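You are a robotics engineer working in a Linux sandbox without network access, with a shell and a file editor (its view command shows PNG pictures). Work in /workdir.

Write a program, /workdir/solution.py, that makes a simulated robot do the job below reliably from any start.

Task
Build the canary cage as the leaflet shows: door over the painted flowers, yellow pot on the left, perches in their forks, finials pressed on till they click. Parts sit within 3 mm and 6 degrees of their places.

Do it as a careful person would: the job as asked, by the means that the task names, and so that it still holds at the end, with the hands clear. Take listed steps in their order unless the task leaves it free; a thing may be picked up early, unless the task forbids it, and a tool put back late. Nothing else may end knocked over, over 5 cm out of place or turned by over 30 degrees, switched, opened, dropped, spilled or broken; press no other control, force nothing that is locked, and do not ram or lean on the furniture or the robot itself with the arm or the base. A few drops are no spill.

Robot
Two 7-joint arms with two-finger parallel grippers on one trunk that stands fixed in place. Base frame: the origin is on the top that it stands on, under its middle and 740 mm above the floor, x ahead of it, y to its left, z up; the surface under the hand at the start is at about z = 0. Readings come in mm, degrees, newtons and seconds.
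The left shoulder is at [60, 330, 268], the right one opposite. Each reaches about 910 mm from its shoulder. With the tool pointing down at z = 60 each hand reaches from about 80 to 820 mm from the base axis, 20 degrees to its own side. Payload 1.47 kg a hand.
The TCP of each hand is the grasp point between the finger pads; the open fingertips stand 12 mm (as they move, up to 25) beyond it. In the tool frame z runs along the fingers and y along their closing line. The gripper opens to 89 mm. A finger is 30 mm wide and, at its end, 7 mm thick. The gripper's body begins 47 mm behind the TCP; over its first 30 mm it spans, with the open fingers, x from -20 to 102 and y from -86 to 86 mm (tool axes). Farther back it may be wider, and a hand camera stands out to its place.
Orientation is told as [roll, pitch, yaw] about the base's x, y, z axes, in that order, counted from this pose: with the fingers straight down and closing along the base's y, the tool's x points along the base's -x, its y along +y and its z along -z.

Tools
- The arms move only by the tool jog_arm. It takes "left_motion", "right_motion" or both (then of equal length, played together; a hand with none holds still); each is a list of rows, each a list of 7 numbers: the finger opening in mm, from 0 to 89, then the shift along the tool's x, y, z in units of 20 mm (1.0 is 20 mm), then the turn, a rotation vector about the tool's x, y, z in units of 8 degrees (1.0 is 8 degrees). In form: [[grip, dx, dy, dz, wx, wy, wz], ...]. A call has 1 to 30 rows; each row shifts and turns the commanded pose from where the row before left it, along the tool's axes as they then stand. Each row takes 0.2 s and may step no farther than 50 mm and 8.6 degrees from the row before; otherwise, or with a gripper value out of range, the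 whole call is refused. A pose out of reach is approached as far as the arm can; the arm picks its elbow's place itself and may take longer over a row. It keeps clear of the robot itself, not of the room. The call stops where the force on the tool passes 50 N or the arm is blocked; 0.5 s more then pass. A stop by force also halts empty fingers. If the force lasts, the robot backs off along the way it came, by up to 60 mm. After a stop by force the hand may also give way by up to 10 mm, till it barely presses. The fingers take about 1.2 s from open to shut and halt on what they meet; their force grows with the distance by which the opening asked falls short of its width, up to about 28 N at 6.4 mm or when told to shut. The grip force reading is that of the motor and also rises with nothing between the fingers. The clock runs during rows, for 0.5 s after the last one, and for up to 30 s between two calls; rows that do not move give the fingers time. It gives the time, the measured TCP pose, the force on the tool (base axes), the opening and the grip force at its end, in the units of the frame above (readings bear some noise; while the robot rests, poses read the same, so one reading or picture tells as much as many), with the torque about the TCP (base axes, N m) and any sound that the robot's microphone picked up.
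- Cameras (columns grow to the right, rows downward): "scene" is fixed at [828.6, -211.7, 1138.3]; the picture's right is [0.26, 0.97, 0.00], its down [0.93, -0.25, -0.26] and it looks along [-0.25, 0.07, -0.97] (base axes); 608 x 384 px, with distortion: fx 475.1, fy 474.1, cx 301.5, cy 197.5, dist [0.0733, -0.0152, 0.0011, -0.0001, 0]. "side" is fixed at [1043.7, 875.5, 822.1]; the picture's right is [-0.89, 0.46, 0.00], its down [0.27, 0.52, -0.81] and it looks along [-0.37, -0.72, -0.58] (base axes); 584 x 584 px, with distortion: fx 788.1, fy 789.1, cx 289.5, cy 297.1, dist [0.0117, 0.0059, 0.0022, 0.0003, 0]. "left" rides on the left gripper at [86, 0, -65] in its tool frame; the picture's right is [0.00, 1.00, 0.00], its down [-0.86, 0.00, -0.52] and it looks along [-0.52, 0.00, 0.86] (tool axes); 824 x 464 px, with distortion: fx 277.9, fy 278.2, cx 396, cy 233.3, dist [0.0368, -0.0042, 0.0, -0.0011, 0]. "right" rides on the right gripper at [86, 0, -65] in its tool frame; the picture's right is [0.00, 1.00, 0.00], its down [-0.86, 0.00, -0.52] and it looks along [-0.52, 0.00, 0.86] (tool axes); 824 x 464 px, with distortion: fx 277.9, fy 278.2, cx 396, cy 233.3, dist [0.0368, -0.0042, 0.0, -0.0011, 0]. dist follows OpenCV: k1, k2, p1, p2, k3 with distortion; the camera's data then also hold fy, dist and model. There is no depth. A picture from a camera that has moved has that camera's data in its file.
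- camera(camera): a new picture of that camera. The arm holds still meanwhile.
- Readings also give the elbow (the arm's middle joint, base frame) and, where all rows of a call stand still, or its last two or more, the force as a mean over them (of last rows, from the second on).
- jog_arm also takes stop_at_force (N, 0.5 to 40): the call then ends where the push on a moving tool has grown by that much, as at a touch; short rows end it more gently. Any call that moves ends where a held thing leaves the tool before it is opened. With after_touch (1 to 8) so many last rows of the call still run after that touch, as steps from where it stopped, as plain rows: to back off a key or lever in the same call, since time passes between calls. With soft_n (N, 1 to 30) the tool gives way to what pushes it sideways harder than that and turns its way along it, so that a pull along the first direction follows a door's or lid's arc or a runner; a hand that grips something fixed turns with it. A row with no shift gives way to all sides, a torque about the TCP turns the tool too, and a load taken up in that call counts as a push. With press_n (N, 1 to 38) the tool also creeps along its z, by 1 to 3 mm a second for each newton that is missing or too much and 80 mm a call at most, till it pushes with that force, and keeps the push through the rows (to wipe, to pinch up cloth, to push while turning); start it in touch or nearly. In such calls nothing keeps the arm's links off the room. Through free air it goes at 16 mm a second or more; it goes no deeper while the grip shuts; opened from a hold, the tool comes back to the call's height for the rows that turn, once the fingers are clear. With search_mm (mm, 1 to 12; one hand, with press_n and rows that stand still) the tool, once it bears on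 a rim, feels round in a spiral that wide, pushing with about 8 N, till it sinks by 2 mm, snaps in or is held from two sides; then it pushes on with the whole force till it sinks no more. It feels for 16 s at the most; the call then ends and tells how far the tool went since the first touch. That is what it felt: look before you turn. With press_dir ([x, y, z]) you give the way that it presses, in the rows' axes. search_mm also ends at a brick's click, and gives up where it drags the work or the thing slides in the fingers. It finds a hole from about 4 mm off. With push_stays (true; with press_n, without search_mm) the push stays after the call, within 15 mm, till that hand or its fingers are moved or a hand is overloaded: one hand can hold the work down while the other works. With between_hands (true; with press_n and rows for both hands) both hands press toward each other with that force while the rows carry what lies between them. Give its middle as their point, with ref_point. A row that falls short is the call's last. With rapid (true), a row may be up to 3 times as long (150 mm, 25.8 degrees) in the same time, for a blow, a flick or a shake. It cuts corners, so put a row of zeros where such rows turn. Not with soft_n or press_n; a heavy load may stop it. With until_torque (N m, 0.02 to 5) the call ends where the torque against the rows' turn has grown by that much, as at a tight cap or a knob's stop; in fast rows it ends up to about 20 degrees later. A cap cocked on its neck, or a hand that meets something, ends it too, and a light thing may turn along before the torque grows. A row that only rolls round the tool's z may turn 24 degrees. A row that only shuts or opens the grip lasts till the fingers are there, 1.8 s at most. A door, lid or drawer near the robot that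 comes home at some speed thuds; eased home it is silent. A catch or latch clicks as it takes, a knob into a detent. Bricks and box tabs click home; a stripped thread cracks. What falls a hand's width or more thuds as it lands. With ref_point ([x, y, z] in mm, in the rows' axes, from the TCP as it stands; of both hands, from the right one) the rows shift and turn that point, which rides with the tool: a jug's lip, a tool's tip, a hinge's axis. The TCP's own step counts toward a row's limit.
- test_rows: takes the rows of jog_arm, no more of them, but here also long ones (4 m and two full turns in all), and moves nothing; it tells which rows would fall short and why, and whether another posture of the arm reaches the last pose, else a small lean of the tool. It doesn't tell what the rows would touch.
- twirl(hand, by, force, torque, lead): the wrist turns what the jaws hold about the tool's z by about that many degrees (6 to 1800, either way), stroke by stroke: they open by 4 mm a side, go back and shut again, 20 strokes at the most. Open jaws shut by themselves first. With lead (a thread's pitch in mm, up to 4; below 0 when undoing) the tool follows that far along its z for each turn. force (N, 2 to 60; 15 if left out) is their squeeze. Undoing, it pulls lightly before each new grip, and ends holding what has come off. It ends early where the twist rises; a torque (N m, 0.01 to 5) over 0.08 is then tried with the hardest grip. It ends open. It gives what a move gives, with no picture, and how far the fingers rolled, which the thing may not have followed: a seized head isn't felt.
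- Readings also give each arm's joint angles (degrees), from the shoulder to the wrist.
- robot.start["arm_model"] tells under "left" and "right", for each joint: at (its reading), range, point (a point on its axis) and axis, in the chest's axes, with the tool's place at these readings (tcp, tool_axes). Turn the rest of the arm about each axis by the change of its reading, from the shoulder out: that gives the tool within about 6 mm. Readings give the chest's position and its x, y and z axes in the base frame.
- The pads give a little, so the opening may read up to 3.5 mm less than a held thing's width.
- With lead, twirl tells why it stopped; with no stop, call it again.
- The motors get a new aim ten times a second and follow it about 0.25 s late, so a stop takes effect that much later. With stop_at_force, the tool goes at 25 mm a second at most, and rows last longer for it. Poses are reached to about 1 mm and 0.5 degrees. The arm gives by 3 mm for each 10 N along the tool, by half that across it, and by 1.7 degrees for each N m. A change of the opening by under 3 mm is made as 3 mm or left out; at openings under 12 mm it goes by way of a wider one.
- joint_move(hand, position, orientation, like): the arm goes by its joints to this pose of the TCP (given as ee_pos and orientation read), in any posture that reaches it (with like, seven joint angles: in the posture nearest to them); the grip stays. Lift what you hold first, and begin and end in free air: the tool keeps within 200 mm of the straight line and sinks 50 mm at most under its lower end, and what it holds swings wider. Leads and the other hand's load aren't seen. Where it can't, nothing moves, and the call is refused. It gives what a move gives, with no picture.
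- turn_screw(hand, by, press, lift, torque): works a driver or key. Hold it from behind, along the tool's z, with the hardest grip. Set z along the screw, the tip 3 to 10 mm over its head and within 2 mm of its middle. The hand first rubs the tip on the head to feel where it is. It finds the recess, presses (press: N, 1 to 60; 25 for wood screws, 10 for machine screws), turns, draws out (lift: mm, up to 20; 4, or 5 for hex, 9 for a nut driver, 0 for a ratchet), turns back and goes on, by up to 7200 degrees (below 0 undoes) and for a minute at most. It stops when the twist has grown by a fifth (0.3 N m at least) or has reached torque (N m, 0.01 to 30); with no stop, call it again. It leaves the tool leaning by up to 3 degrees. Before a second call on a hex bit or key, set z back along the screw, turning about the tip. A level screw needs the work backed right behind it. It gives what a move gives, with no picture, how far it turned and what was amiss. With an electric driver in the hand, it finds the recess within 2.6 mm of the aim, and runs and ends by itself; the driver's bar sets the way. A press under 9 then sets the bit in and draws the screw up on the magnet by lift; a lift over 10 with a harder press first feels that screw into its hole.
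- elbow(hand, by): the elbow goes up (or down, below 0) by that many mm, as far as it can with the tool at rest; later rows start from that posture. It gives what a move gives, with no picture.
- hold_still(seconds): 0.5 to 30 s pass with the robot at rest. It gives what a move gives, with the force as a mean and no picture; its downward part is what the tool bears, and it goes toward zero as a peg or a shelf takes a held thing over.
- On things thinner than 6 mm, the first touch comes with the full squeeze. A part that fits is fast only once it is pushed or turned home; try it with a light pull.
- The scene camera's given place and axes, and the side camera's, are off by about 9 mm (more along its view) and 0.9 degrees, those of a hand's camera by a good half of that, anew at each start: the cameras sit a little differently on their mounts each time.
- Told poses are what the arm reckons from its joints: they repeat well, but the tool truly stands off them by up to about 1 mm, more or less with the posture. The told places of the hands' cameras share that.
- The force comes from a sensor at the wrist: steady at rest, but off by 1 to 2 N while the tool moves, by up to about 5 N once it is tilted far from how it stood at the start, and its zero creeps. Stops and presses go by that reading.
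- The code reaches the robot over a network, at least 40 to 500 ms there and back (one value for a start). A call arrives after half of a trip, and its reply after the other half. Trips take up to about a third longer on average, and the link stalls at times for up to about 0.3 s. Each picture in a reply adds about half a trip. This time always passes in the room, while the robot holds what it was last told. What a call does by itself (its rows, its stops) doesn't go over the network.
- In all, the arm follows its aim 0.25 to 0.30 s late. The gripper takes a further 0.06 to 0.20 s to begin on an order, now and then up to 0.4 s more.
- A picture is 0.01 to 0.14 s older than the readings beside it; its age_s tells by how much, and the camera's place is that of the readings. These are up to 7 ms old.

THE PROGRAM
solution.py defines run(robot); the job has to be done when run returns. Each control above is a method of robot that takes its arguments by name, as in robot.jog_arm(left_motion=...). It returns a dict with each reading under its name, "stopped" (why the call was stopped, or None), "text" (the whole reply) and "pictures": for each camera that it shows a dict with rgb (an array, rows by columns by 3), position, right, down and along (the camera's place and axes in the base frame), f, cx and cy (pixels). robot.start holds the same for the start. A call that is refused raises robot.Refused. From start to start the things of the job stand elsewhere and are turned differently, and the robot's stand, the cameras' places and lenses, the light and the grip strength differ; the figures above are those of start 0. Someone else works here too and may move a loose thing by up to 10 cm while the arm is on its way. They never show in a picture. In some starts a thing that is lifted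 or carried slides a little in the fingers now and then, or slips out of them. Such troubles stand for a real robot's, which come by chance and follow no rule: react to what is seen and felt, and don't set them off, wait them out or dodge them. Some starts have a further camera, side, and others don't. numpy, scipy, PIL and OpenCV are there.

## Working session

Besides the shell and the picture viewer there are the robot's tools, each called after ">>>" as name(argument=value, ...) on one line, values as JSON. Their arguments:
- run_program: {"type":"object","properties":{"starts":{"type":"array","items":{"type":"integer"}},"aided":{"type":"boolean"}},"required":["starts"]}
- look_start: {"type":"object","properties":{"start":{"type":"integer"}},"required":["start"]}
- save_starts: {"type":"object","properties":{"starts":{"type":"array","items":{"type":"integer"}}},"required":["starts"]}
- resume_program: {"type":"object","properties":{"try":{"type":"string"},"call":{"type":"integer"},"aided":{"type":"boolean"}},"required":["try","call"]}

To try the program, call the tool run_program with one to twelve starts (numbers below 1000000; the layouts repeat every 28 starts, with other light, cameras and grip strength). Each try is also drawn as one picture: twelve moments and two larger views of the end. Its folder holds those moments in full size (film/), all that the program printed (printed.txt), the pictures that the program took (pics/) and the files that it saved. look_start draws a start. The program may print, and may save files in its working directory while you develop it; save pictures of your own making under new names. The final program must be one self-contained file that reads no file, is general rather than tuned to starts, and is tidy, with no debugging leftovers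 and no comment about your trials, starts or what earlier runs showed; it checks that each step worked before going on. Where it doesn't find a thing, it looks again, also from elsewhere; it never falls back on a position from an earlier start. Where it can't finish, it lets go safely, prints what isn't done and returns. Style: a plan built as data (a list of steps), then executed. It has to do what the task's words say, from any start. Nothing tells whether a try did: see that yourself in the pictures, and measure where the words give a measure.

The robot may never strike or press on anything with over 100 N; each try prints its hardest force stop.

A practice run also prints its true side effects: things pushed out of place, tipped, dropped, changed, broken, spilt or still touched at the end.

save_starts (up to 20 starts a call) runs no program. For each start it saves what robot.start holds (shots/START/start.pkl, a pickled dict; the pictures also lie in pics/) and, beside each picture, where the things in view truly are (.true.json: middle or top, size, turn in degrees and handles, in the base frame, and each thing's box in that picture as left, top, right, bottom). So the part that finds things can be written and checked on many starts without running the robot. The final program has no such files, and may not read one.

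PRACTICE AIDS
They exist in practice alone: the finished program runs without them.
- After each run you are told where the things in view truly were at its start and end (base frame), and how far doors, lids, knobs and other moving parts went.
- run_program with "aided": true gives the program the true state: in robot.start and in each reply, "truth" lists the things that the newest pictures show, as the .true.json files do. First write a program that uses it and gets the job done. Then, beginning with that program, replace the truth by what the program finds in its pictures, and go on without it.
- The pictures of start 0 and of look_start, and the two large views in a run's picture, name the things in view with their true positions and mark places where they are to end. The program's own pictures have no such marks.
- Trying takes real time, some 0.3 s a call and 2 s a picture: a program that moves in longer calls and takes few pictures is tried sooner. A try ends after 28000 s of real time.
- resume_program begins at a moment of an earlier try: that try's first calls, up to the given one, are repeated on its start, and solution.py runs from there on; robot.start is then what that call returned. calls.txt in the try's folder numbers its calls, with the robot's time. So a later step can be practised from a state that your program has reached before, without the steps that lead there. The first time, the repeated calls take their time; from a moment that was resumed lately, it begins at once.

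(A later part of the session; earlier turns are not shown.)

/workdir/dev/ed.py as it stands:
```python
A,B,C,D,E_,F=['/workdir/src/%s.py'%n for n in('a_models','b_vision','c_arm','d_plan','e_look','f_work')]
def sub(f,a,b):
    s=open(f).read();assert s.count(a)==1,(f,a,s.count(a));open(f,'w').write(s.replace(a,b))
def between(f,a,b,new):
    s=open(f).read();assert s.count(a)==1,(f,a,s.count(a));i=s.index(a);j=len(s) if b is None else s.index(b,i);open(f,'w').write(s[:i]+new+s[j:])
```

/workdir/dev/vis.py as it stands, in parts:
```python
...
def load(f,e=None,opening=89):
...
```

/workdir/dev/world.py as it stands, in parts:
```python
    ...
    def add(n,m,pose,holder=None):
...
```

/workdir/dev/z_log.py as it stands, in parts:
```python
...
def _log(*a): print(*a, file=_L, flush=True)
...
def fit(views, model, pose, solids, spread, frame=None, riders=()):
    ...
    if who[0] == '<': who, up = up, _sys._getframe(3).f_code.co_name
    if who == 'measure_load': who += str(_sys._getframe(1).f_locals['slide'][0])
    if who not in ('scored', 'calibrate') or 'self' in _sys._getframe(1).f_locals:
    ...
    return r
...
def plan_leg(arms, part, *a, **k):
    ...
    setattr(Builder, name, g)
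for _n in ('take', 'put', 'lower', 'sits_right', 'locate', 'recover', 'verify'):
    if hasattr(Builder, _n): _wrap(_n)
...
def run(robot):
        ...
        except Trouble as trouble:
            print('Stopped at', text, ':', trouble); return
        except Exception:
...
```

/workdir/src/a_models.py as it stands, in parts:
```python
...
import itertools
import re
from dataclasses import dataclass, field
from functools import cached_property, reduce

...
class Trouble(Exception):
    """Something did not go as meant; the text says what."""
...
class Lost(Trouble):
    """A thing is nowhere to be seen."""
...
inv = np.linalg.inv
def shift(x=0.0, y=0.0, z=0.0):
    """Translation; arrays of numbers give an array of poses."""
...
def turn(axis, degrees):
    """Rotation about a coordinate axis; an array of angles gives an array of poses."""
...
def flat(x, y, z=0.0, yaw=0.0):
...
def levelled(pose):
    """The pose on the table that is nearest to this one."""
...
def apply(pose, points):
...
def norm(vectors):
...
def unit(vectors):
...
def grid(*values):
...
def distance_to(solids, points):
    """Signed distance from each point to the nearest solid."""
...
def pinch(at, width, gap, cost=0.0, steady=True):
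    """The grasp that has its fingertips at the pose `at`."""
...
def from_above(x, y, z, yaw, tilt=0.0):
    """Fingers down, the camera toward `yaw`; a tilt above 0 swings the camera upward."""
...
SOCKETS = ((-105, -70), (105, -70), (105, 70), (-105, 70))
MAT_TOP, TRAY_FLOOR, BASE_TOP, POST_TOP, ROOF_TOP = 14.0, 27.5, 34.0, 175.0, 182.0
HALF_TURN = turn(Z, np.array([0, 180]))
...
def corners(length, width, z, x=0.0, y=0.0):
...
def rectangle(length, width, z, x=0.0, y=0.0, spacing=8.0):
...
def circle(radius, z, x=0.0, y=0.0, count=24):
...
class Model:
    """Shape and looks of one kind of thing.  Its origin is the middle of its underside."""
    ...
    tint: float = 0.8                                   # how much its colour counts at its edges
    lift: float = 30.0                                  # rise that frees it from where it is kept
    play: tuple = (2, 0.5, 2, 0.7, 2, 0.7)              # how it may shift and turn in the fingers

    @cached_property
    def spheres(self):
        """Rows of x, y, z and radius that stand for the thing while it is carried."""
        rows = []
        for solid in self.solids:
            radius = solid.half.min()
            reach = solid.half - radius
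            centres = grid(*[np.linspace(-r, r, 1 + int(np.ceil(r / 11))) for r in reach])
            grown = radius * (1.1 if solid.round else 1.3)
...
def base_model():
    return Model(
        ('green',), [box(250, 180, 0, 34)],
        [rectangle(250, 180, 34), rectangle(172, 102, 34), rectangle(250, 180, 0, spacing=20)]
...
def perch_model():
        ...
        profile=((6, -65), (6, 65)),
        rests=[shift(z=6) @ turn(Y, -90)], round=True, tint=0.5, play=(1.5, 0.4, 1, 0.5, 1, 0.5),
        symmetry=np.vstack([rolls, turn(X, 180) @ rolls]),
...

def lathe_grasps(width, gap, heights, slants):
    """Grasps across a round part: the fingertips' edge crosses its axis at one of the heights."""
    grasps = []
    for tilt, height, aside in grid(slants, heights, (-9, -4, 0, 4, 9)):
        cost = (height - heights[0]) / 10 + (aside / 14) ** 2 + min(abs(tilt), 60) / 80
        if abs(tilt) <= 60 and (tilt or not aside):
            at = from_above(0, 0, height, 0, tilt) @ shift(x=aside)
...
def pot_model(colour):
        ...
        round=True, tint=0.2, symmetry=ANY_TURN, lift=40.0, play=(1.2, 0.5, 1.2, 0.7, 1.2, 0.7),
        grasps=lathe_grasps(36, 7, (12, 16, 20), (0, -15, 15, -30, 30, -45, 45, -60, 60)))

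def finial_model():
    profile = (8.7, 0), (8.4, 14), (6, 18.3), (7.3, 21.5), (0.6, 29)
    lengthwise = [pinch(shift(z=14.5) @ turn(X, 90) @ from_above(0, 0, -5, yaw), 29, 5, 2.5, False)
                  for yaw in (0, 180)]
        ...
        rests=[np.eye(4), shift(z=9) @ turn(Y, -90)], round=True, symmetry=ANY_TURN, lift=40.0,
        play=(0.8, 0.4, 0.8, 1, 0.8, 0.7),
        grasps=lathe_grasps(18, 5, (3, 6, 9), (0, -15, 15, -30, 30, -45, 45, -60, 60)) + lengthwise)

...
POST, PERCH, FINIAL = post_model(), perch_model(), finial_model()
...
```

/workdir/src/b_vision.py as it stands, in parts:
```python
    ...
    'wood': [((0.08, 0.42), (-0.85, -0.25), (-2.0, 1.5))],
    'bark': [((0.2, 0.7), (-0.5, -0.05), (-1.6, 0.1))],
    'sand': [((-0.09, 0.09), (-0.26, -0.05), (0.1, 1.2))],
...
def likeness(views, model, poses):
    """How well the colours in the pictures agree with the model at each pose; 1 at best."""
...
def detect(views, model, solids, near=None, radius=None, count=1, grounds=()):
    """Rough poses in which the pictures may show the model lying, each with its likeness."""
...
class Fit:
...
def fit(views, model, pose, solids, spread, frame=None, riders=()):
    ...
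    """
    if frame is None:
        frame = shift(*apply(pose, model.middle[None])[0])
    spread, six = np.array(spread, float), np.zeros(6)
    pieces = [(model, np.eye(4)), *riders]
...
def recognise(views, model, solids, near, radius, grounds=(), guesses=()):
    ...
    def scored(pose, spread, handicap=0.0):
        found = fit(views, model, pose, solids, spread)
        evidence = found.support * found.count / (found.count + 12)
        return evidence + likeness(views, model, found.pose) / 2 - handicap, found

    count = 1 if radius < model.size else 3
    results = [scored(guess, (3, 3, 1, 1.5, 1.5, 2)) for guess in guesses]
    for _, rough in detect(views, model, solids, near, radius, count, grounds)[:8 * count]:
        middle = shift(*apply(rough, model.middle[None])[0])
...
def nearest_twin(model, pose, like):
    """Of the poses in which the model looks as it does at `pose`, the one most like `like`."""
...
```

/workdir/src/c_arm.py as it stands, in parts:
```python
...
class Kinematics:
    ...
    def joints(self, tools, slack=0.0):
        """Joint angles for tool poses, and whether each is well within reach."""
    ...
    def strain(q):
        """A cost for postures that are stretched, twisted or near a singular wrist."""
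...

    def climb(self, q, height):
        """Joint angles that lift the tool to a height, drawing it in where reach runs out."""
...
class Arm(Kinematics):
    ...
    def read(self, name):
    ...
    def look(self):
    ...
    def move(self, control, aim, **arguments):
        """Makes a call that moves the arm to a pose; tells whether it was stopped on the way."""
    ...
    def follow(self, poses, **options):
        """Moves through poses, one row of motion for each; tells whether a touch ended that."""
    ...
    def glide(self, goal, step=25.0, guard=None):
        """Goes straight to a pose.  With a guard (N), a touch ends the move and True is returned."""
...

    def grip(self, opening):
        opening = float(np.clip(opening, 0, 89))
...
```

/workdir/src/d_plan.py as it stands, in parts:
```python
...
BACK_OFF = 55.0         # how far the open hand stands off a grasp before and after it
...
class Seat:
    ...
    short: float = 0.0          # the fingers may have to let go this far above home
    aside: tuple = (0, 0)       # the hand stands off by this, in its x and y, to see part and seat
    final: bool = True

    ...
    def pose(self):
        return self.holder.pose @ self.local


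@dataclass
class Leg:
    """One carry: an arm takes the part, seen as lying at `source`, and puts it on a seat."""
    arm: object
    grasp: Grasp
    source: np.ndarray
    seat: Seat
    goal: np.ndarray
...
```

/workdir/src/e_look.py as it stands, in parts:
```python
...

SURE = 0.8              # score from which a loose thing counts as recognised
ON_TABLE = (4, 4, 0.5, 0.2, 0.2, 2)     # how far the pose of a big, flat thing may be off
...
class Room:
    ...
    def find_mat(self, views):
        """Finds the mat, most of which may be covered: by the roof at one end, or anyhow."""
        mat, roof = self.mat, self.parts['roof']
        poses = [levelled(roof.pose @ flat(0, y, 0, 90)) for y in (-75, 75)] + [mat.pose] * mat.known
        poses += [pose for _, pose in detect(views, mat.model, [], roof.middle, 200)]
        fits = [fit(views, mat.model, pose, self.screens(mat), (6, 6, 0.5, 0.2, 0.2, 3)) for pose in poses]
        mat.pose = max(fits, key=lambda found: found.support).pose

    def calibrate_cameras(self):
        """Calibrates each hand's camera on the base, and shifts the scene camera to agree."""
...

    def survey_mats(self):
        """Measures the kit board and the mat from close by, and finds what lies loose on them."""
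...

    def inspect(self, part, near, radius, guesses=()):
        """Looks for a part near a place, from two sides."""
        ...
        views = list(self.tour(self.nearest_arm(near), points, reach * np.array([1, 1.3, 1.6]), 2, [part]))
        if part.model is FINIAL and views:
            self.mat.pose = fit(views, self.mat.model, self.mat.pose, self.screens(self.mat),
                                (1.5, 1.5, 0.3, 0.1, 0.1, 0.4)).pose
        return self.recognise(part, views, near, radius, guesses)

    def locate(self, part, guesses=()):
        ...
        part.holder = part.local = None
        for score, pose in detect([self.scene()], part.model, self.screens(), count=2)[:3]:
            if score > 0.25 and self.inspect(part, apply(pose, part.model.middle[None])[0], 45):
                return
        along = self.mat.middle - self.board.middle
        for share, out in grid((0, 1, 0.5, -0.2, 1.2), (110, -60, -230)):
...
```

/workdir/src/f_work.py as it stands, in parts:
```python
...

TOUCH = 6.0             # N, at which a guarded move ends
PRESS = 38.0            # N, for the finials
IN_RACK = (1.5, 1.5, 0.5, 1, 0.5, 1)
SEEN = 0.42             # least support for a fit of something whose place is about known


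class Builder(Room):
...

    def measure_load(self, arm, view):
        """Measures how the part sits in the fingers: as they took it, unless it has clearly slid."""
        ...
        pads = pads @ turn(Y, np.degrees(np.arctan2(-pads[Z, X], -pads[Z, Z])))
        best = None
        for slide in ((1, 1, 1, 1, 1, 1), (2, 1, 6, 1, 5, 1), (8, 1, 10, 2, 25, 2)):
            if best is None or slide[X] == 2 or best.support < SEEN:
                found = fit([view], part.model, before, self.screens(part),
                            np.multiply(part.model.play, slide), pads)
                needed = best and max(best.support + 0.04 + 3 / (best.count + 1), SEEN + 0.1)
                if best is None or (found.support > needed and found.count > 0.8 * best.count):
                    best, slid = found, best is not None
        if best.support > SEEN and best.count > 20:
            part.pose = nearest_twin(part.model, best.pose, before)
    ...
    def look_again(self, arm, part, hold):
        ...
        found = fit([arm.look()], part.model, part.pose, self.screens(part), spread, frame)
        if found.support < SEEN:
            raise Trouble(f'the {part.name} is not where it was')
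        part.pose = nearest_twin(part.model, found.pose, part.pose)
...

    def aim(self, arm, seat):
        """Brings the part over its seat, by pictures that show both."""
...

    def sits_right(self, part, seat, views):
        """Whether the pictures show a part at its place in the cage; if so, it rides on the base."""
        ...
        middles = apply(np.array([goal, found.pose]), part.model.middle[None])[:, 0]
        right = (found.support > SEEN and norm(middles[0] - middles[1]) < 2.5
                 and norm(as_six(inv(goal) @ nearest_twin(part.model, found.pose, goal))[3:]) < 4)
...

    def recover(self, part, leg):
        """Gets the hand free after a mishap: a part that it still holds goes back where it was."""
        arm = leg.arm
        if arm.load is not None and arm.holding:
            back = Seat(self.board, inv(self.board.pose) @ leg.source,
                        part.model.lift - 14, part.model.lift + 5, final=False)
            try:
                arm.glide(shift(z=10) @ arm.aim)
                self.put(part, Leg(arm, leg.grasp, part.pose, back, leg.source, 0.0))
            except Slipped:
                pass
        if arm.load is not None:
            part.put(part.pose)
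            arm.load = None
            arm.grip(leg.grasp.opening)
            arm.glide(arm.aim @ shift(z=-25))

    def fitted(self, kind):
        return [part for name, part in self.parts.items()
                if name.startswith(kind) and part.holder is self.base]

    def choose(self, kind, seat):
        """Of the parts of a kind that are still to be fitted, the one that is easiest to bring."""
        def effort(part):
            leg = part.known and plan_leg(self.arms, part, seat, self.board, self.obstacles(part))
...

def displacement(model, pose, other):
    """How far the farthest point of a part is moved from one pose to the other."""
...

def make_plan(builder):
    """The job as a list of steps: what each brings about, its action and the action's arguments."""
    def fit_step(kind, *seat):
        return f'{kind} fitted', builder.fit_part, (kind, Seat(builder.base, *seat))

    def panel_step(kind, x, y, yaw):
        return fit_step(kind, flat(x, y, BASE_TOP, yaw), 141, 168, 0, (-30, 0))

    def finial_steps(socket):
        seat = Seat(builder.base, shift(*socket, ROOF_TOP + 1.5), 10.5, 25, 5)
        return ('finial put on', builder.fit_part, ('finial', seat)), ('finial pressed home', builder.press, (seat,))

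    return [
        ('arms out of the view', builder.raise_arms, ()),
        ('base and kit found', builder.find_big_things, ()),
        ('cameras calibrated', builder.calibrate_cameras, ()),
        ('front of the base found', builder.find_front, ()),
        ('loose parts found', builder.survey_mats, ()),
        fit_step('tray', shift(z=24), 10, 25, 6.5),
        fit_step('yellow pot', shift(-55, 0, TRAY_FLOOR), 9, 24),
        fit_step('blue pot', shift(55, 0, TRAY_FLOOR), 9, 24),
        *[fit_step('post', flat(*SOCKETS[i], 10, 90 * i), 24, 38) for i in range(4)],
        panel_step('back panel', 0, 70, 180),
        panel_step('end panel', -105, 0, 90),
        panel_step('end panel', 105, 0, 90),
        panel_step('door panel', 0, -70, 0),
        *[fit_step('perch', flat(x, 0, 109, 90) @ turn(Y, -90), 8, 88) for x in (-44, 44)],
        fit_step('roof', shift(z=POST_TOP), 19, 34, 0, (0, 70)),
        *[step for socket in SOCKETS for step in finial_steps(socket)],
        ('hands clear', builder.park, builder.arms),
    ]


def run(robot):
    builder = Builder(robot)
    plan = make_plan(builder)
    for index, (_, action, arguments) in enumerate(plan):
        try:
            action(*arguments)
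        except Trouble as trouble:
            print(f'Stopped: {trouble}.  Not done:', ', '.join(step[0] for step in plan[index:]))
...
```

```bash
cd /workdir
cat > /tmp/e2.py <<'EOF'
exec(open('dev/ed.py').read())
# ---- models
sub(A,"""    lift: float = 30.0 ""","""    faint: float = 0.0                                  # share of its edges that shade may hide
    lift: float = 30.0 """)
sub(A,"round=True, tint=0.5, play=(1.5, 0.4, 1, 0.5, 1, 0.5),","round=True, tint=0.5, faint=0.14,\n        play=(1.5, 0.4, 1, 0.5, 1, 0.5),")
sub(A,"        play=(0.8, 0.4, 0.8, 1, 0.8, 0.7),","        faint=0.14, play=(0.8, 0.4, 0.8, 1, 0.8, 0.7),")
sub(A,"""    @cached_property
    def middle(self):
        return (self.spheres""","""    @cached_property
    def skin(self):
        \"\"\"Points all over its surface.\"\"\"
        return np.vstack(self.edges + [circle(r, z, count=12) for r, z in self.profile])[:, :3]

    @cached_property
    def middle(self):
        return (self.spheres""")
sub(B,"    'bark': [((0.2, 0.7), (-0.5, -0.05), (-1.6, 0.1))],","    'bark': [((0.2, 0.7), (-0.5, -0.05), (-1.6, 0.1)), ((0.08, 0.7), (-0.5, 0.0), (-1.6, -0.22))],")
# ---- recognition: nothing floats
sub(B,"""        evidence = found.support * found.count / (found.count + 12)
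        return evidence + likeness(views, model, found.pose) / 2 - handicap, found
""","""        evidence = found.support * found.count / (found.count + 12)
        skin = apply(found.pose, model.skin)
        afloat = np.minimum(distance_to(solids, skin), skin[:, Z]).min()
        handicap += np.clip((afloat - 2) / 30, 0, 0.3)
        return evidence + likeness(views, model, found.pose) / 2 - handicap, found
""")
# ---- arm
sub(C,"""    def grip(self, opening):""","""    def carry(self, pose, step=25.0, guard=None):
        \"\"\"Like glide, but to a pose of the part in the fingers.\"\"\"
        return self.glide(pose @ inv(self.load.local), step, guard)

    def grip(self, opening):""")
sub(C,"""    def climb(self, q, height):""","""    def ease(self, tools):
        \"\"\"The strain at each of some tool poses; it is infinite out of reach.\"\"\"
        q, reached = self.joints(tools, slack=3)
        return np.where(reached, self.strain(q), np.inf)

    def climb(self, q, height):""")
sub(C,"def ease(","def strain_at(")
# ---- seats
sub(D,"""    aside: tuple = (0, 0)       # the hand stands off by this, in its x and y, to see part and seat
""","""    asides: tuple = ((0, 0),)   # the hand stands off by one of these, in its x and y, to see it
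    grooved: bool = False
""")
sub(D,"""        return self.holder.pose @ self.local


@dataclass
class Leg""","""        return self.holder.pose @ self.local

    @property
    def entered(self):
        \"\"\"The height above home under which the part has surely passed the rim.\"\"\"
        return self.depth - min(5, (self.depth - self.short) / 2)


@dataclass
class Leg""")
# ---- looking
between(E_,"    def survey_mats(self):","    def inspect(self","""    def measure(self, top, views, spread, poses):
        \"\"\"The best fit of a thing together with the tall ones that ride on it, from some poses.\"\"\"
        riders = [part for part in self.parts.values() if part.holder is top
                  and (top is not self.base or part.model is POST or part.name == 'roof')]
        fits = [fit(views, top.model, levelled(pose), self.screens(top, *riders), spread,
                    riders=[(part.model, part.local) for part in riders]) for pose in poses]
        return max(fits, key=lambda found: found.support)

    def find_again(self, top):
        \"\"\"Finds the base or the kit board, which may have been shifted with all that is on it.\"\"\"
        view, roof, poses = self.scene(), self.parts['roof'], [top.pose]
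        sign, grounds = (roof, (POST_TOP,)) if roof.holder is top else (top, ())
        for _, pose in detect([view], sign.model, [], top.middle, 150, 2, grounds)[:3]:
            poses.append(nearest_twin(top.model, pose, top.pose))
        top.pose = self.measure(top, [view], ON_TABLE, poses).pose
        arm = min(self.arms, key=lambda arm: (arm.load is not None, norm(top.middle - arm.shoulder)))
        views = list(self.tour(arm, top.middle + grid((-60, 60), (-60, 60), [0]), (330, 400), 2, [top]))
        found = self.measure(top, views, ON_TABLE, [top.pose])
        if found.support < SEEN:
            raise Lost(f'the {top.name} is not to be found')
        top.pose = found.pose

    def survey(self, top, names):
        \"\"\"Measures the kit board or the mat from close by, and finds what lies loose on it.\"\"\"
        arm, views = self.nearest_arm(top.middle), []
        for _ in range(2):
            middle = top.middle
            outward = unit((middle - arm.shoulder) * (1, 1, 0))
            points = middle + 100 * outward + grid((-60, 60), (-60, 60), [10])
            views = list(self.tour(arm, points, (300, 360), 2))
            if top is self.mat:
                self.find_mat(views)
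            top.pose = self.measure(top, views, ON_TABLE, [top.pose]).pose
            if norm(top.middle - middle) < 40:
                break
        for part in (self.parts[name] for name in names):
            if not (part.known and self.recognise(part, views, part.middle, 40, [part.pose])):
                part.holder = part.local = None
                self.recognise(part, views, top.middle, 260)

    def recognise(self, part, views, near, radius, guesses=()):
        \"\"\"Looks for a part in some pictures, and notes its pose if it is there.\"\"\"
        model = part.model
        by_cage = distance_to(self.base.solids(), near * (1, 1, 0)) < radius
        grounds = (TRAY_FLOOR, BASE_TOP) if by_cage else ()
        others = [other.middle for other in self.parts.values()
                  if other.known and other.model is model and other is not part]
        for score, found in views and recognise(views, model, self.screens(part), near, radius, grounds, guesses):
            middle = apply(found.pose, model.middle[None])[0]
            if score > SURE - 1.5 * model.faint and all(norm(middle - other) > 14 for other in others):
                part.put(found.pose)
                return True
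        return False

""")
sub(E_,"SURE = 0.8  ","SEEN = 0.42             # least support for a fit of something whose place is about known\nSURE = 0.8  ")
sub(E_,"""        for score, pose in detect([self.scene()], part.model, self.screens(), count=2)[:3]:
            if score > 0.25 and self.inspect(part, apply(pose, part.model.middle[None])[0], 45):
                return
""","""        tried = []
        for score, pose in detect([self.scene()], part.model, self.screens(), count=3):
            place = apply(pose, part.model.middle[None])[0]
            if score > 0.25 and len(tried) < 3 and all(norm(place - other) > 30 for other in tried):
                tried.append(place)
                if self.inspect(part, place, 45):
                    return
""")
sub(E_,"""        if part.model is FINIAL and views:
            self.mat.pose = fit(views, self.mat.model, self.mat.pose, self.screens(self.mat),
                                (1.5, 1.5, 0.3, 0.1, 0.1, 0.4)).pose
""","""        if part.model is FINIAL:
            found = self.measure(self.mat, views, (1.5, 1.5, 0.3, 0.1, 0.1, 0.4), [self.mat.pose])
            self.mat.pose = found.pose if found.support > SEEN else self.mat.pose
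""")
# ---- building
between(F,"TOUCH = 6.0","    def measure_load","""GRAZE = 3.0             # N, at which a part is taken to have met a rim
TOUCH = 6.0             # N, at which other guarded moves end
PRESSES = 24.0, 38.0, 38.0, 38.0        # N, tried in turn on a finial
IN_RACK = (1.5, 1.5, 0.5, 1, 0.5, 1)
# Places at which an opening is felt for, round the one at which it was seen.
FEELERS = 1.4 * np.array([(0, 0), (0, 1), (0, -1), (1, 0), (-1, 0), (1, 1), (1, -1), (-1, 1),
                          (-1, -1), (0, 2), (0, -2), (2, 0), (-2, 0)])


class Builder(Room):
    \"\"\"Takes the parts and fits them into the cage.\"\"\"

    def measure_cage(self, views):
        \"\"\"Measures the base again; tells whether it may still be where it was.\"\"\"
        found = self.measure(self.base, views, (3, 3, 0.7, 0.2, 0.2, 1), [self.base.pose])
        if found.count > 40 and found.support > SEEN:
            self.base.pose = found.pose
        return found.count <= 40 or found.support > SEEN

""")
sub(F,"""        best = None
        for slide in""","""        best, seen = None, SEEN - part.model.faint
        for slide in""")
sub(F,"""            if best is None or slide[X] == 2 or best.support < SEEN:""","""            if best is None or slide[X] == 2 or best.support < seen:""")
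sub(F,"max(best.support + 0.04 + 3 / (best.count + 1), SEEN + 0.1)","max(best.support + 0.05 + 3 / (best.count + 1), SEEN + 0.03)")
sub(F,"        if best.support > SEEN and best.count > 20:","        if best.support > seen - 0.08 and best.count > 20:")
sub(F,"""        if found.support < SEEN:
            raise Trouble(f'the {part.name} is not where it was')""","""        if found.support < SEEN - part.model.faint:
            raise Trouble(f'the {part.name} is not where it was')""")
between(F,"    def aim(self, arm, seat):","    def sits_right",'''    def let_go(self, arm, opening):
        """Opens the fingers and draws them back."""
        arm.load.put(arm.load.pose)
        arm.load = None
        arm.grip(opening)
        arm.glide(arm.aim @ shift(z=-BACK_OFF), 12)

    def aim(self, arm, seat):
        """Brings the part over its seat, by pictures that show both; False if the seat has gone."""
        part = arm.load

        def over():
            return shift(z=seat.hover) @ nearest_twin(part.model, seat.pose, part.pose)

        asides = shift(*np.dot(seat.asides, unit(arm.pose[:3, :2].T * (1, 1, 0))).T)
        strains = arm.strain_at(asides @ over() @ inv(part.local)) + np.arange(len(asides)) / 2
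        aside = asides[strains.argmin()]
        for _ in range(3):
            if displacement(part.model, aside @ over(), part.pose) > 1:
                arm.carry(aside @ over())
            view = arm.look()
            self.measure_load(arm, view)
            if seat.final and not self.measure_cage([view]):
                return False
            if displacement(part.model, aside @ over(), part.pose) < 4:
                break
        arm.carry(over())
        return True

    def enter(self, arm, seat, goal):
        """Feels for the opening of a seat; gives the goal that the part went toward, or None."""
        for offset in FEELERS @ levelled(goal)[:3, :2].T:
            home = shift(*offset) @ goal
            arm.carry(shift(z=seat.depth + 4) @ home)
            arm.carry(shift(z=max(seat.depth - 10, seat.short - 2)) @ home, 1.2, GRAZE)
            if height_over(arm.load, goal) < seat.entered:
                return home
        return None

    def thread(self, arm, seat, goal):
        """Starts a panel in its grooves; gives the goal that it then goes toward, or None.

        It goes in aslant, one corner after the other.  Each corner keeps well clear of the bottom
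        of its groove; the post that already holds the first one has play enough for that.
        """
        length = 2 * arm.load.model.solids[0].half[X]

        def held(frame, along, first, second):
            """The panel's pose for an offset along it and the y and z of its corners."""
            (y, z), (yaw, pitch) = np.add(first, second) / 2, np.degrees(np.subtract(first, second) / length)
            slant = shift(along, y, seat.depth + z) @ turn(Z, yaw) @ turn(Y, -pitch)
            return frame @ slant @ inv(frame) @ goal

        def goes_in(above, below):
            arm.carry(above, 8)
            free = arm.read('contact_force')[Z]
            return not arm.carry(below, 1.0, GRAZE) and arm.read('contact_force')[Z] < free + GRAZE / 2

        frame = min(goal @ HALF_TURN, key=lambda frame: arm.strain_at(
            held(frame, 0, (0, 4), (0, 16)) @ inv(arm.load.local)))
        feelers = FEELERS[FEELERS[:, X] >= 0]
        for back, y in feelers:
            start = -1.7 - back
            if goes_in(held(frame, start, (y, 4), (y, 16)), held(frame, start, (y, -6), (y, 6))):
                break
        else:
            return None
        for ahead, side in feelers + (start + 3.4, y):
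            if goes_in(held(frame, ahead, (y, -6), (side, 4)), held(frame, ahead, (y, -6), (side, -6))):
                home = held(frame, (start + ahead) / 2, (y, -seat.depth), (side, -seat.depth))
                arm.carry(shift(z=seat.depth - 8) @ home)
                return home
        return None

    def lower(self, arm, seat):
        """Lowers the part onto its seat; tells whether it went in."""
        part = arm.load
        home = goal = nearest_twin(part.model, seat.pose, part.pose)
        self.link.clicked = False
        if seat.depth:
            home = (self.thread if seat.grooved else self.enter)(arm, seat, goal)
            if home is None:
                return False
        if height_over(part, goal) > seat.short + 9:
            arm.carry(shift(z=seat.short + 6) @ home, 4, 2 * TOUCH)
        if height_over(part, goal) > seat.short + 1:
            arm.carry(shift(z=seat.short - 2) @ home, 1.5, TOUCH)
        if seat.depth and not seat.grooved:
            self.measure_load(arm, arm.look())
        return not seat.depth or height_over(part, goal) < min(seat.short + 5, seat.entered)

    def press(self, seat):
        """Presses a finial home with the shut fingertips, till it clicks."""
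        finial = min(self.fitted('finial'), key=lambda part: norm((part.pose - seat.pose)[:3, 3]))
        forces = list(PRESSES)
        for arm, tool in plan_pushes(self.arms, seat.pose, self.obstacles(finial))[:8]:
            arm.grip(0)
            try:
                self.move(arm, shift(z=20) @ tool)
            except NoWay:
                continue
            arm.glide(shift(z=-5) @ tool, 2, TOUCH)
            # Under load the arm gives outward as well as upward, so it has to push a little inward.
            way = unit(0.3 * unit((arm.shoulder - tool[:3, 3]) * (1, 1, 0)) - (0, 0, 1))
            arm.follow([arm.aim] * 12, press_n=forces.pop(0), press_dir=(way @ tool[:3, :3]).tolist())
            arm.glide(shift(*-45 * way) @ arm.aim, 8)
            if self.link.clicked:
                return
            if not forces:
                break
        raise Trouble('a finial does not click')

    def put(self, part, leg):
        """Carries the part to its seat, fits it there and lets go."""
        arm, seat = leg.arm, leg.seat
        for _ in range(3):
            goal = nearest_twin(part.model, seat.pose, leg.goal)
            self.move(arm, shift(z=seat.hover) @ goal @ inv(part.local))
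            if not self.aim(arm, seat):
                self.find_again(self.base)
                continue
            above = arm.aim
            if self.lower(arm, seat):
                part.pose = nearest_twin(part.model, seat.pose, part.pose)
                return self.let_go(arm, leg.grasp.opening)
            arm.glide(above, 8)
        raise Trouble(f'the {part.name} does not go in')

''')
sub(F,"        right = (found.support > SEEN and","        right = (found.support > SEEN - part.model.faint and")
between(F,"    def recover(self, part, leg):","    def fitted(",'''    def recover(self, part, leg):
        """Gets the hand free after a mishap: a part that it still holds goes back where it was."""
        arm = leg.arm
        if arm.load is not None and arm.holding:
            back = Seat(self.board, inv(self.board.pose) @ leg.source,
                        part.model.lift - 16, part.model.lift + 5, final=False)
            try:
                self.put(part, Leg(arm, leg.grasp, part.pose, back, leg.source, 0.0))
            except Slipped:
                pass
        if arm.load is not None:
            self.let_go(arm, leg.grasp.opening)

    def stand_down(self):
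        """Sets down whatever a hand holds, and takes the hands away."""
        for arm in self.arms:
            with suppress(Trouble):
                if arm.load is not None:
                    arm.glide(shift(z=-apply(arm.load.pose, arm.load.model.skin)[:, Z].min()) @ arm.aim, 4, GRAZE)
                    self.let_go(arm, arm.width + 14)
            with suppress(Trouble):
                self.park(arm)

''')
between(F,"    def choose(self, kind, seat):","def displacement",'''    def spare(self, kind):
        return [part for name, part in self.parts.items()
                if name.startswith(kind) and part.holder is not self.base]

    def effort(self, part, seat, solids=None):
        solids = self.obstacles(part) if solids is None else solids
        leg = part.known and plan_leg(self.arms, part, seat, self.board, solids)
        return leg.cost if leg else np.inf

    def choose(self, kind, seat):
        """Of the parts of a kind that are still to be fitted, the one that is easiest to bring."""
        spare = self.spare(kind)
        if len(spare) == 1:
            return spare[0]
        return min(spare, key=lambda part: (self.effort(part, seat), part.known))

    def draw_base_near(self, panels):
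        """Slides the base a little toward the robot if the hands can't reach over its far side."""
        base, start, solids = self.base, self.base.pose, self.obstacles(self.base)
        tall = self.fence + self.parts['leaflet'].solids()

        def effort(way):
            base.pose = shift(*way) @ start
            return max(min(self.effort(part, seat, tall) for part in self.spare(kind)) for kind, seat in panels)

        arm = self.nearest_arm(base.middle)
        inward = unit((arm.shoulder - base.middle) * (1, 1, 0))
        ways = [length * turn(Z, angle)[:3, :3] @ inward for length, angle in grid((25, 42), (0, -30, 30))]
        ways = [way for way in ways if distance_to(solids, apply(start, base.model.skin) + way).min() > 8]
        way = np.zeros(3)
        if effort(way) > 2 * LEG_COST:
            way = min([way] + ways, key=lambda way: effort(way) + norm(way) / 50)
        base.pose, grasps = start, base.model.grasps
        if way.any():
            costs = stances(arm, base.model, start, grasps, 0, solids)[:, 0]
            costs += [-3 * inward @ unit(start[:3, :3] @ grasp.tool[:3, 3]) for grasp in grasps]
            grasp = grasps[costs.argmin()]
            self.take(base, Leg(arm, grasp, start, None, shift(*way) @ start, 0.0))
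            arm.glide(shift(*way) @ arm.aim, 3, 4 * TOUCH)
            self.let_go(arm, grasp.opening)
            self.find_again(base)

    def fit_part(self, kind, seat):
        """Brings one part to its seat, setting it down on the way where it needs another grasp."""
        part, guesses, trouble = self.choose(kind, seat), [], None
        for _ in range(10):
            leg = None
            try:
                if part.holder is None or guesses:
                    self.locate(part, guesses)
                    if displacement(part.model, seat.pose, part.pose) < 6 and self.verify(part, seat):
                        return
                guesses = [part.pose, seat.pose]
                leg = plan_leg(self.arms, part, seat, self.board, self.obstacles(part))
                if leg is None:
                    part, guesses = self.choose(kind, seat), []
                    raise Trouble(f'no grasp brings the {kind} to its place')
                self.take(part, leg)
                self.put(part, leg)
                if leg.seat.final and (self.sits_right(part, seat, [leg.arm.look()])
                                       or self.verify(part, seat)):
                    return
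            except Lost:
                raise
            except Trouble as error:
                trouble = error
                if leg is not None:
                    self.recover(part, leg)
                if leg is not None and part.holder is self.board:
                    self.find_again(self.board)
        raise trouble or Trouble(f'the {kind} does not sit right')


def height_over(part, goal):
    """How far the part is above its goal, where that is most."""
    points = part.model.spheres[:, :3]
    return (apply(nearest_twin(part.model, part.pose, goal), points) - apply(goal, points))[:, Z].max()


''')
between(F,"def make_plan(builder):",None,'''def make_plan(builder):
    """The job as a list of steps: what each brings about, its action and the action's arguments."""
    def seat(*details):
        return Seat(builder.base, *details)

    def fit_step(kind, place):
        return f'{kind} fitted', builder.fit_part, (kind, place)

    def finial_steps(socket):
        place = seat(shift(*socket, ROOF_TOP + 1.5), 10.5, 25, 5)
        return [('finial put on', builder.fit_part, ('finial', place)),
                ('finial pressed home', builder.press, (place,))]

    panels = [(kind, seat(flat(x, y, BASE_TOP, yaw), 141, 168, 0, ((-30, 0), (0, 25), (0, -25)), True))
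              for kind, x, y, yaw in (('back panel', 0, 70, 180), ('end panel', -105, 0, 90),
                                      ('end panel', 105, 0, 90), ('door panel', 0, -70, 0))]
    return [
        ('arms out of the view', builder.raise_arms, ()),
        ('base and kit found', builder.find_big_things, ()),
        ('cameras calibrated', builder.calibrate_cameras, ()),
        ('front of the base found', builder.find_front, ()),
        ('kit board surveyed', builder.survey, (builder.board, ['yellow pot', 'blue pot'])),
        ('mat surveyed', builder.survey, (builder.mat, ['roof', 'tray', *FINIALS])),
        ('base within reach', builder.draw_base_near, (panels,)),
        fit_step('tray', seat(shift(z=24), 10, 25, 5.5)),
        fit_step('yellow pot', seat(shift(-55, 0, TRAY_FLOOR), 9, 24)),
        fit_step('blue pot', seat(shift(55, 0, TRAY_FLOOR), 9, 24)),
        *[fit_step('post', seat(flat(*SOCKETS[i], 10, 90 * i), 24, 38)) for i in range(4)],
        *[fit_step(*panel) for panel in panels],
        *[fit_step('perch', seat(flat(x, 0, 109, 90) @ turn(Y, -90), 8, 88)) for x in (-44, 44)],
        fit_step('roof', seat(shift(z=POST_TOP), 19, 34, 0, ((0, 70), (0, -70)))),
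        ('finials found', builder.survey, (builder.mat, FINIALS)),
        *[step for socket in SOCKETS for step in finial_steps(socket)],
        ('hands clear', builder.park, builder.arms),
    ]


def run(robot):
    builder = Builder(robot)
    plan = make_plan(builder)
    for index, (_, action, arguments) in enumerate(plan):
        try:
            action(*arguments)
        except Trouble as trouble:
            builder.stand_down()
            print(f'Stopped: {trouble}.  Not done:', ', '.join(step[0] for step in plan[index:]))
            return
    print('The cage is built.')
''')
sub(A,"import re\n","import re\nfrom contextlib import suppress\n")
Z_='/workdir/dev/z_log.py'
sub(Z_,"for _n in ('take', 'put', 'lower', 'sits_right', 'locate', 'recover', 'verify'):","for _n in ('take', 'put', 'lower', 'sits_right', 'locate', 'recover', 'verify', 'find_again'):")
sub(Z_,"    if who == 'measure_load':","    if who == 'measure': who, up = (up, _sys._getframe(4).f_code.co_name)\n    if who == 'measure_load':")
sub(Z_,"            print('Stopped at', text, ':', trouble); return","            print('Stopped at', text, ':', trouble); _log('== 99 stand down call 0 real 0'); b.stand_down(); return")
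EOF
cp -r src /tmp/src_023 && python /tmp/e2.py && ./build.sh dev && cat dev/t30.py dev/world.py
```

```text
# offline planner test over all layouts
exec(''.join(open(f).read() for f in sorted(__import__('glob').glob('/workdir/src/*.py')))+open('/workdir/dev/world.py').read())
import pickle,sys
class R:
    def __init__(s,st):s.start=st
for s in map(int,sys.argv[1:]):
    b=Builder(R(pickle.load(open(f'shots/{s}/start.pkl','rb'))));W=truth_world(s)
    for n,p in W.items(): b.parts[n].put(p.pose,b.parts[p.holder.name] if p.holder else None)
    c=(W['roof'].middle+W['tray'].middle)/2
    b.mat.put(flat(578,-462) if s!=1 else flat(735,-165,0,45))
    out=''
    for text,act,args in make_plan(b):
        if act!=b.fit_part: continue
        n,seat=args;p=b.choose(n,seat);n=p.name
        if not p.known: p.put(W['finial 1'].local if 'finial 1' in W else b.mat.pose@shift(120,-80,14))
        o=''
        for k in range(4):
            leg=plan_leg(b.arms,p,seat,b.board,b.obstacles(p))
            if leg is None:o+='X';break
            o+=leg.arm.side[0];p.put(leg.goal)
            if leg.seat.final:break
        p.put(seat.pose,b.base);out+=' '+n[:2]+n[-1]+':'+o
    print(s,out,flush=True)
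import sys;sys.path.insert(0,'/workdir/dev')
from truth import things
import time
np.set_printoptions(precision=1,suppress=True,linewidth=200)
def truth_world(s):
    T=things(s);g=lambda n:[t for t in T if t['name']==n]
    P={}
    def add(n,m,pose,holder=None):
        p=P[n]=Part(n,m);p.put(pose,holder);return p
    b=g('cage base')[0];add('base',base_model(),flat(*b['centre'][:2],0,b['yaw']))
    d=g('door panel')[0];board=add('board',board_model(),flat(*d['centre'][:2],0,d['yaw']-90)@shift(0,40))
    for n,m,l in RACKED:add(n,m,board.pose@l,board)
    for n,k,m in(('tray','floor tray',tray_model()),('roof','cage roof',roof_model())):
        t=g(k)[0];add(n,m,flat(*t['centre'][:2],t['foot_top_z'][0],t['yaw']))
    for n,k,m,r in(('yellow pot','seed pot',pot_model('yellow'),18),('blue pot','water pot',pot_model('blue'),18),('finial 1','finial',FINIAL,9)):
        if not g(k): continue
        t=g(k)[0];h=m.middle[2]
        add(n,m,shift(*t['centre'])@turn(Z,t['yaw'])@turn(Y,-90 if t['tilt']>60 else 0)@shift(z=-h))
    add('leaflet',leaflet_model(),flat(353,-399,0,93) if s!=1 else flat(600,-480,0,-60))
    return P
```

```bash
cd /workdir && cat > /tmp/e3.py <<'EOF'
exec(open('dev/ed.py').read())
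sub(A,"""        return np.vstack(self.edges + [circle(r, z, count=12) for r, z in self.profile])[:, :3]
""","""        rings = []
        for solid in self.solids:
            x, y, z = solid.half
            for level in np.linspace(-z, z, 2 + int(z / 6)):
                ring = circle(x, level, count=12) if solid.round else rectangle(2 * x, 2 * y, level)
                rings.append(apply(solid.pose, ring[:, :3]))
        return np.vstack(rings)
""")
sub(B,"""    if frame is None:
        frame = shift(*apply(pose, model.middle[None])[0])
""","""    if not views:
        return Fit(pose, 0.0, 0)
    if frame is None:
        frame = shift(*apply(pose, model.middle[None])[0])
""")
between(E_,"        mat, roof = self.mat, self.parts['roof']\n","    def calibrate_cameras","""        mat, roof = self.mat, self.parts['roof']
        poses = [roof.pose @ flat(0, y, 0, 90) for y in (-75, 75) if roof.holder is None]
        poses += [pose for _, pose in detect(views, mat.model, [], (mat if mat.known else roof).middle, 200)]
        mat.pose = self.measure(mat, views, (6, 6, 0.5, 0.2, 0.2, 3), poses + [mat.pose] * mat.known).pose

""")
sub(E_,"poses + [mat.pose] * mat.known).pose","poses + [mat.local] * mat.known).pose")
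sub(F,"""        arm.grip(opening)
        arm.glide(arm.aim @ shift(z=-BACK_OFF), 12)
""","""        arm.grip(opening)
        with suppress(NoWay):
            arm.glide(arm.aim @ shift(z=-BACK_OFF), 12)
""")
between(F,"    def draw_base_near(self, panels):","    def fit_part(",'''    def way_for_base(self, panels):
        """The short slide of the base, if any, after which the panels are easiest to fit."""
        base, start = self.base, self.base.pose
        tall = self.fence + self.parts['leaflet'].solids()

        def effort(way):
            base.pose = shift(*way) @ start
            efforts = [min(self.effort(part, seat, tall) for part in self.spare(kind)) for kind, seat in panels]
            base.pose = start
            return max(efforts) + norm(way) / 50

        if effort(np.zeros(3)) < 2 * LEG_COST:
            return np.zeros(3)
        inward = unit((self.nearest_arm(base.middle).shoulder - base.middle) * (1, 1, 0))
        ways = [length * turn(Z, angle)[:3, :3] @ inward for length, angle in grid((25, 42), (0, -30, 30))]
        others, skin = self.obstacles(base), apply(start, base.model.skin)
        return min([np.zeros(3)] + [way for way in ways if distance_to(others, skin + way).min() > 8], key=effort)

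    def draw_base_near(self, panels):
        """Slides the base a little toward the robot if the hands can't reach over its far side."""
        base, arm, way = self.base, self.nearest_arm(self.base.middle), self.way_for_base(panels)
        goal, grasps = shift(*way) @ base.pose, base.model.grasps
        for _ in range(3):
            way = (goal - base.pose)[:3, 3] * (1, 1, 0)
            if norm(way) < 8:
                return
            costs = stances(arm, base.model, base.pose, grasps, 0, self.obstacles(base))[:, 0]
            costs -= [3 * unit(way) @ unit(base.pose[:3, :3] @ grasp.tool[:3, 3]) for grasp in grasps]
            grasp = grasps[costs.argmin()]
            with suppress(Trouble):
                self.take(base, Leg(arm, grasp, base.pose, None, goal, 0.0))
                arm.glide(shift(*way) @ arm.aim, 3, 4 * TOUCH)
            if arm.load is base:
                self.let_go(arm, grasp.opening)
            self.find_again(base)

''')
# the pots can also be taken end to end
sub(A,"""def lathe_grasps(width, gap, heights, slants):
    \"\"\"Grasps across a round part: the fingertips' edge crosses its axis at one of the heights.\"\"\"
    grasps = []
    for tilt, height, aside in grid(slants, heights, (-9, -4, 0, 4, 9)):""","""def lathe_grasps(width, length, gap, heights):
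    \"\"\"Grasps on a round part: end to end, or across it with the fingertips at one of the heights.\"\"\"
    ends = shift(z=length / 2) @ turn(X, 90)
    grasps = [pinch(ends @ from_above(0, 0, -0.28 * width, yaw), length, gap, 2.5, False) for yaw in (0, 180)]
    for tilt, height, aside in grid(range(-60, 61, 15), heights, (-9, -4, 0, 4, 9)):""")
sub(A,"        if abs(tilt) <= 60 and (tilt or not aside):","        if tilt or not aside:")
sub(A,"+ min(abs(tilt), 60) / 80","+ abs(tilt) / 80")
sub(A,"lathe_grasps(36, 7, (12, 16, 20), (0, -15, 15, -30, 30, -45, 45, -60, 60))","lathe_grasps(36, 30, 7, (12, 16, 20))")
sub(A,"lathe_grasps(18, 5, (3, 6, 9), (0, -15, 15, -30, 30, -45, 45, -60, 60)) + lengthwise)","lathe_grasps(18, 29, 5, (3, 6, 9)))")
between(A,"    lengthwise = [pinch(","    return Model(\n        ('white',)","")
s=open('dev/t30.py').read()
s=s.replace("        if act!=b.fit_part: continue","        if act==b.draw_base_near:\n            way=b.way_for_base(*args);b.base.pose=shift(*way)@b.base.pose;out+=' way%s'%way[:2]\n        if act!=b.fit_part: continue").replace("o+=leg.arm.side[0];","o+=leg.arm.side[0]+('%.0f'%leg.cost if leg.cost>6 and k==0 else '');").replace("out+=' '+n[:2]+n[-1]+':'+o","out+=' '+n[:2]+n[-1]+':'+o if len(o)>1 or o=='X' else ''")
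open('dev/t30.py','w').write(s)
EOF
python /tmp/e3.py && ./build.sh dev && (OMP_NUM_THREADS=1 timeout 550 python dev/t30.py 21 26 9 1 7 4 0 5 15 18 19 22 27 25 > /tmp/o1 & OMP_NUM_THREADS=1 timeout 550 python dev/t30.py 2 3 6 8 10 11 12 13 14 16 17 20 23 24 > /tmp/o2; wait; cat /tmp/o1 /tmp/o2)
```

```text
21  way[-40.5 -11. ] try:X fi2:X fi3:X fi4:X fi1:X
26  way[-40.8  -9.9] try:X fi1:r13l fi2:r13l fi3:r13l fi4:r14r
9  way[0. 0.] try:X blt:X fi1:r12l fi2:r12r fi3:r12r fi4:r12r
1  way[0. 0.] try:X rof:X fi2:X fi3:X fi4:X fi1:X
7  way[0. 0.] try:X
4  way[0. 0.] try:X fi2:X fi3:X fi4:X fi1:X
0  way[0. 0.] try:X blt:l15l fi1:r14r fi2:r14r fi3:r14l fi4:r14r
5  way[0. 0.] try:X blt:l13l
15  way[-40.1 -12.6] try:X blt:l11l
18  way[0. 0.] try:X blt:l11l
19  way[0. 0.] try:X blt:l12l fi1:r12r fi2:r12r fi3:r12r fi4:r12l
22  way[-39.5 -14.2] try:X blt:X
27  way[0. 0.] try:X blt:l11l
25  way[-23.8  -7.6] try:X fi1:r13l fi2:r13r fi3:r13r fi4:r14r
2  way[0. 0.] try:X
3  way[0. 0.] try:X fi1:r13r fi2:r8 fi3:r8 fi4:r8
6  way[0. 0.] try:X
8  way[0. 0.] try:X
10  way[0. 0.] try:X fi2:X fi3:X fi4:X fi1:X
11  way[0. 0.] try:X
12  way[0. 0.] try:X fi1:r12l fi2:r12r fi3:r17rr fi4:r12r
13  way[-23.8  -7.6] try:X
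14  way[0. 0.] try:X fi1:r8 fi2:r9 fi3:r9 fi4:r8
16  way[0. 0.] try:X fi1:r12r fi2:r12r fi3:r17rr fi4:r12r
17  way[0. 0.] try:X fi1:r13r fi2:r13r fi3:r13r fi4:r14r
20  way[0. 0.] try:X fi1:r8 fi2:r8 fi3:r7 fi4:r7
23  way[0. 0.] try:X yet:l7
24  way[0. 0.] try:X po2:r6
```

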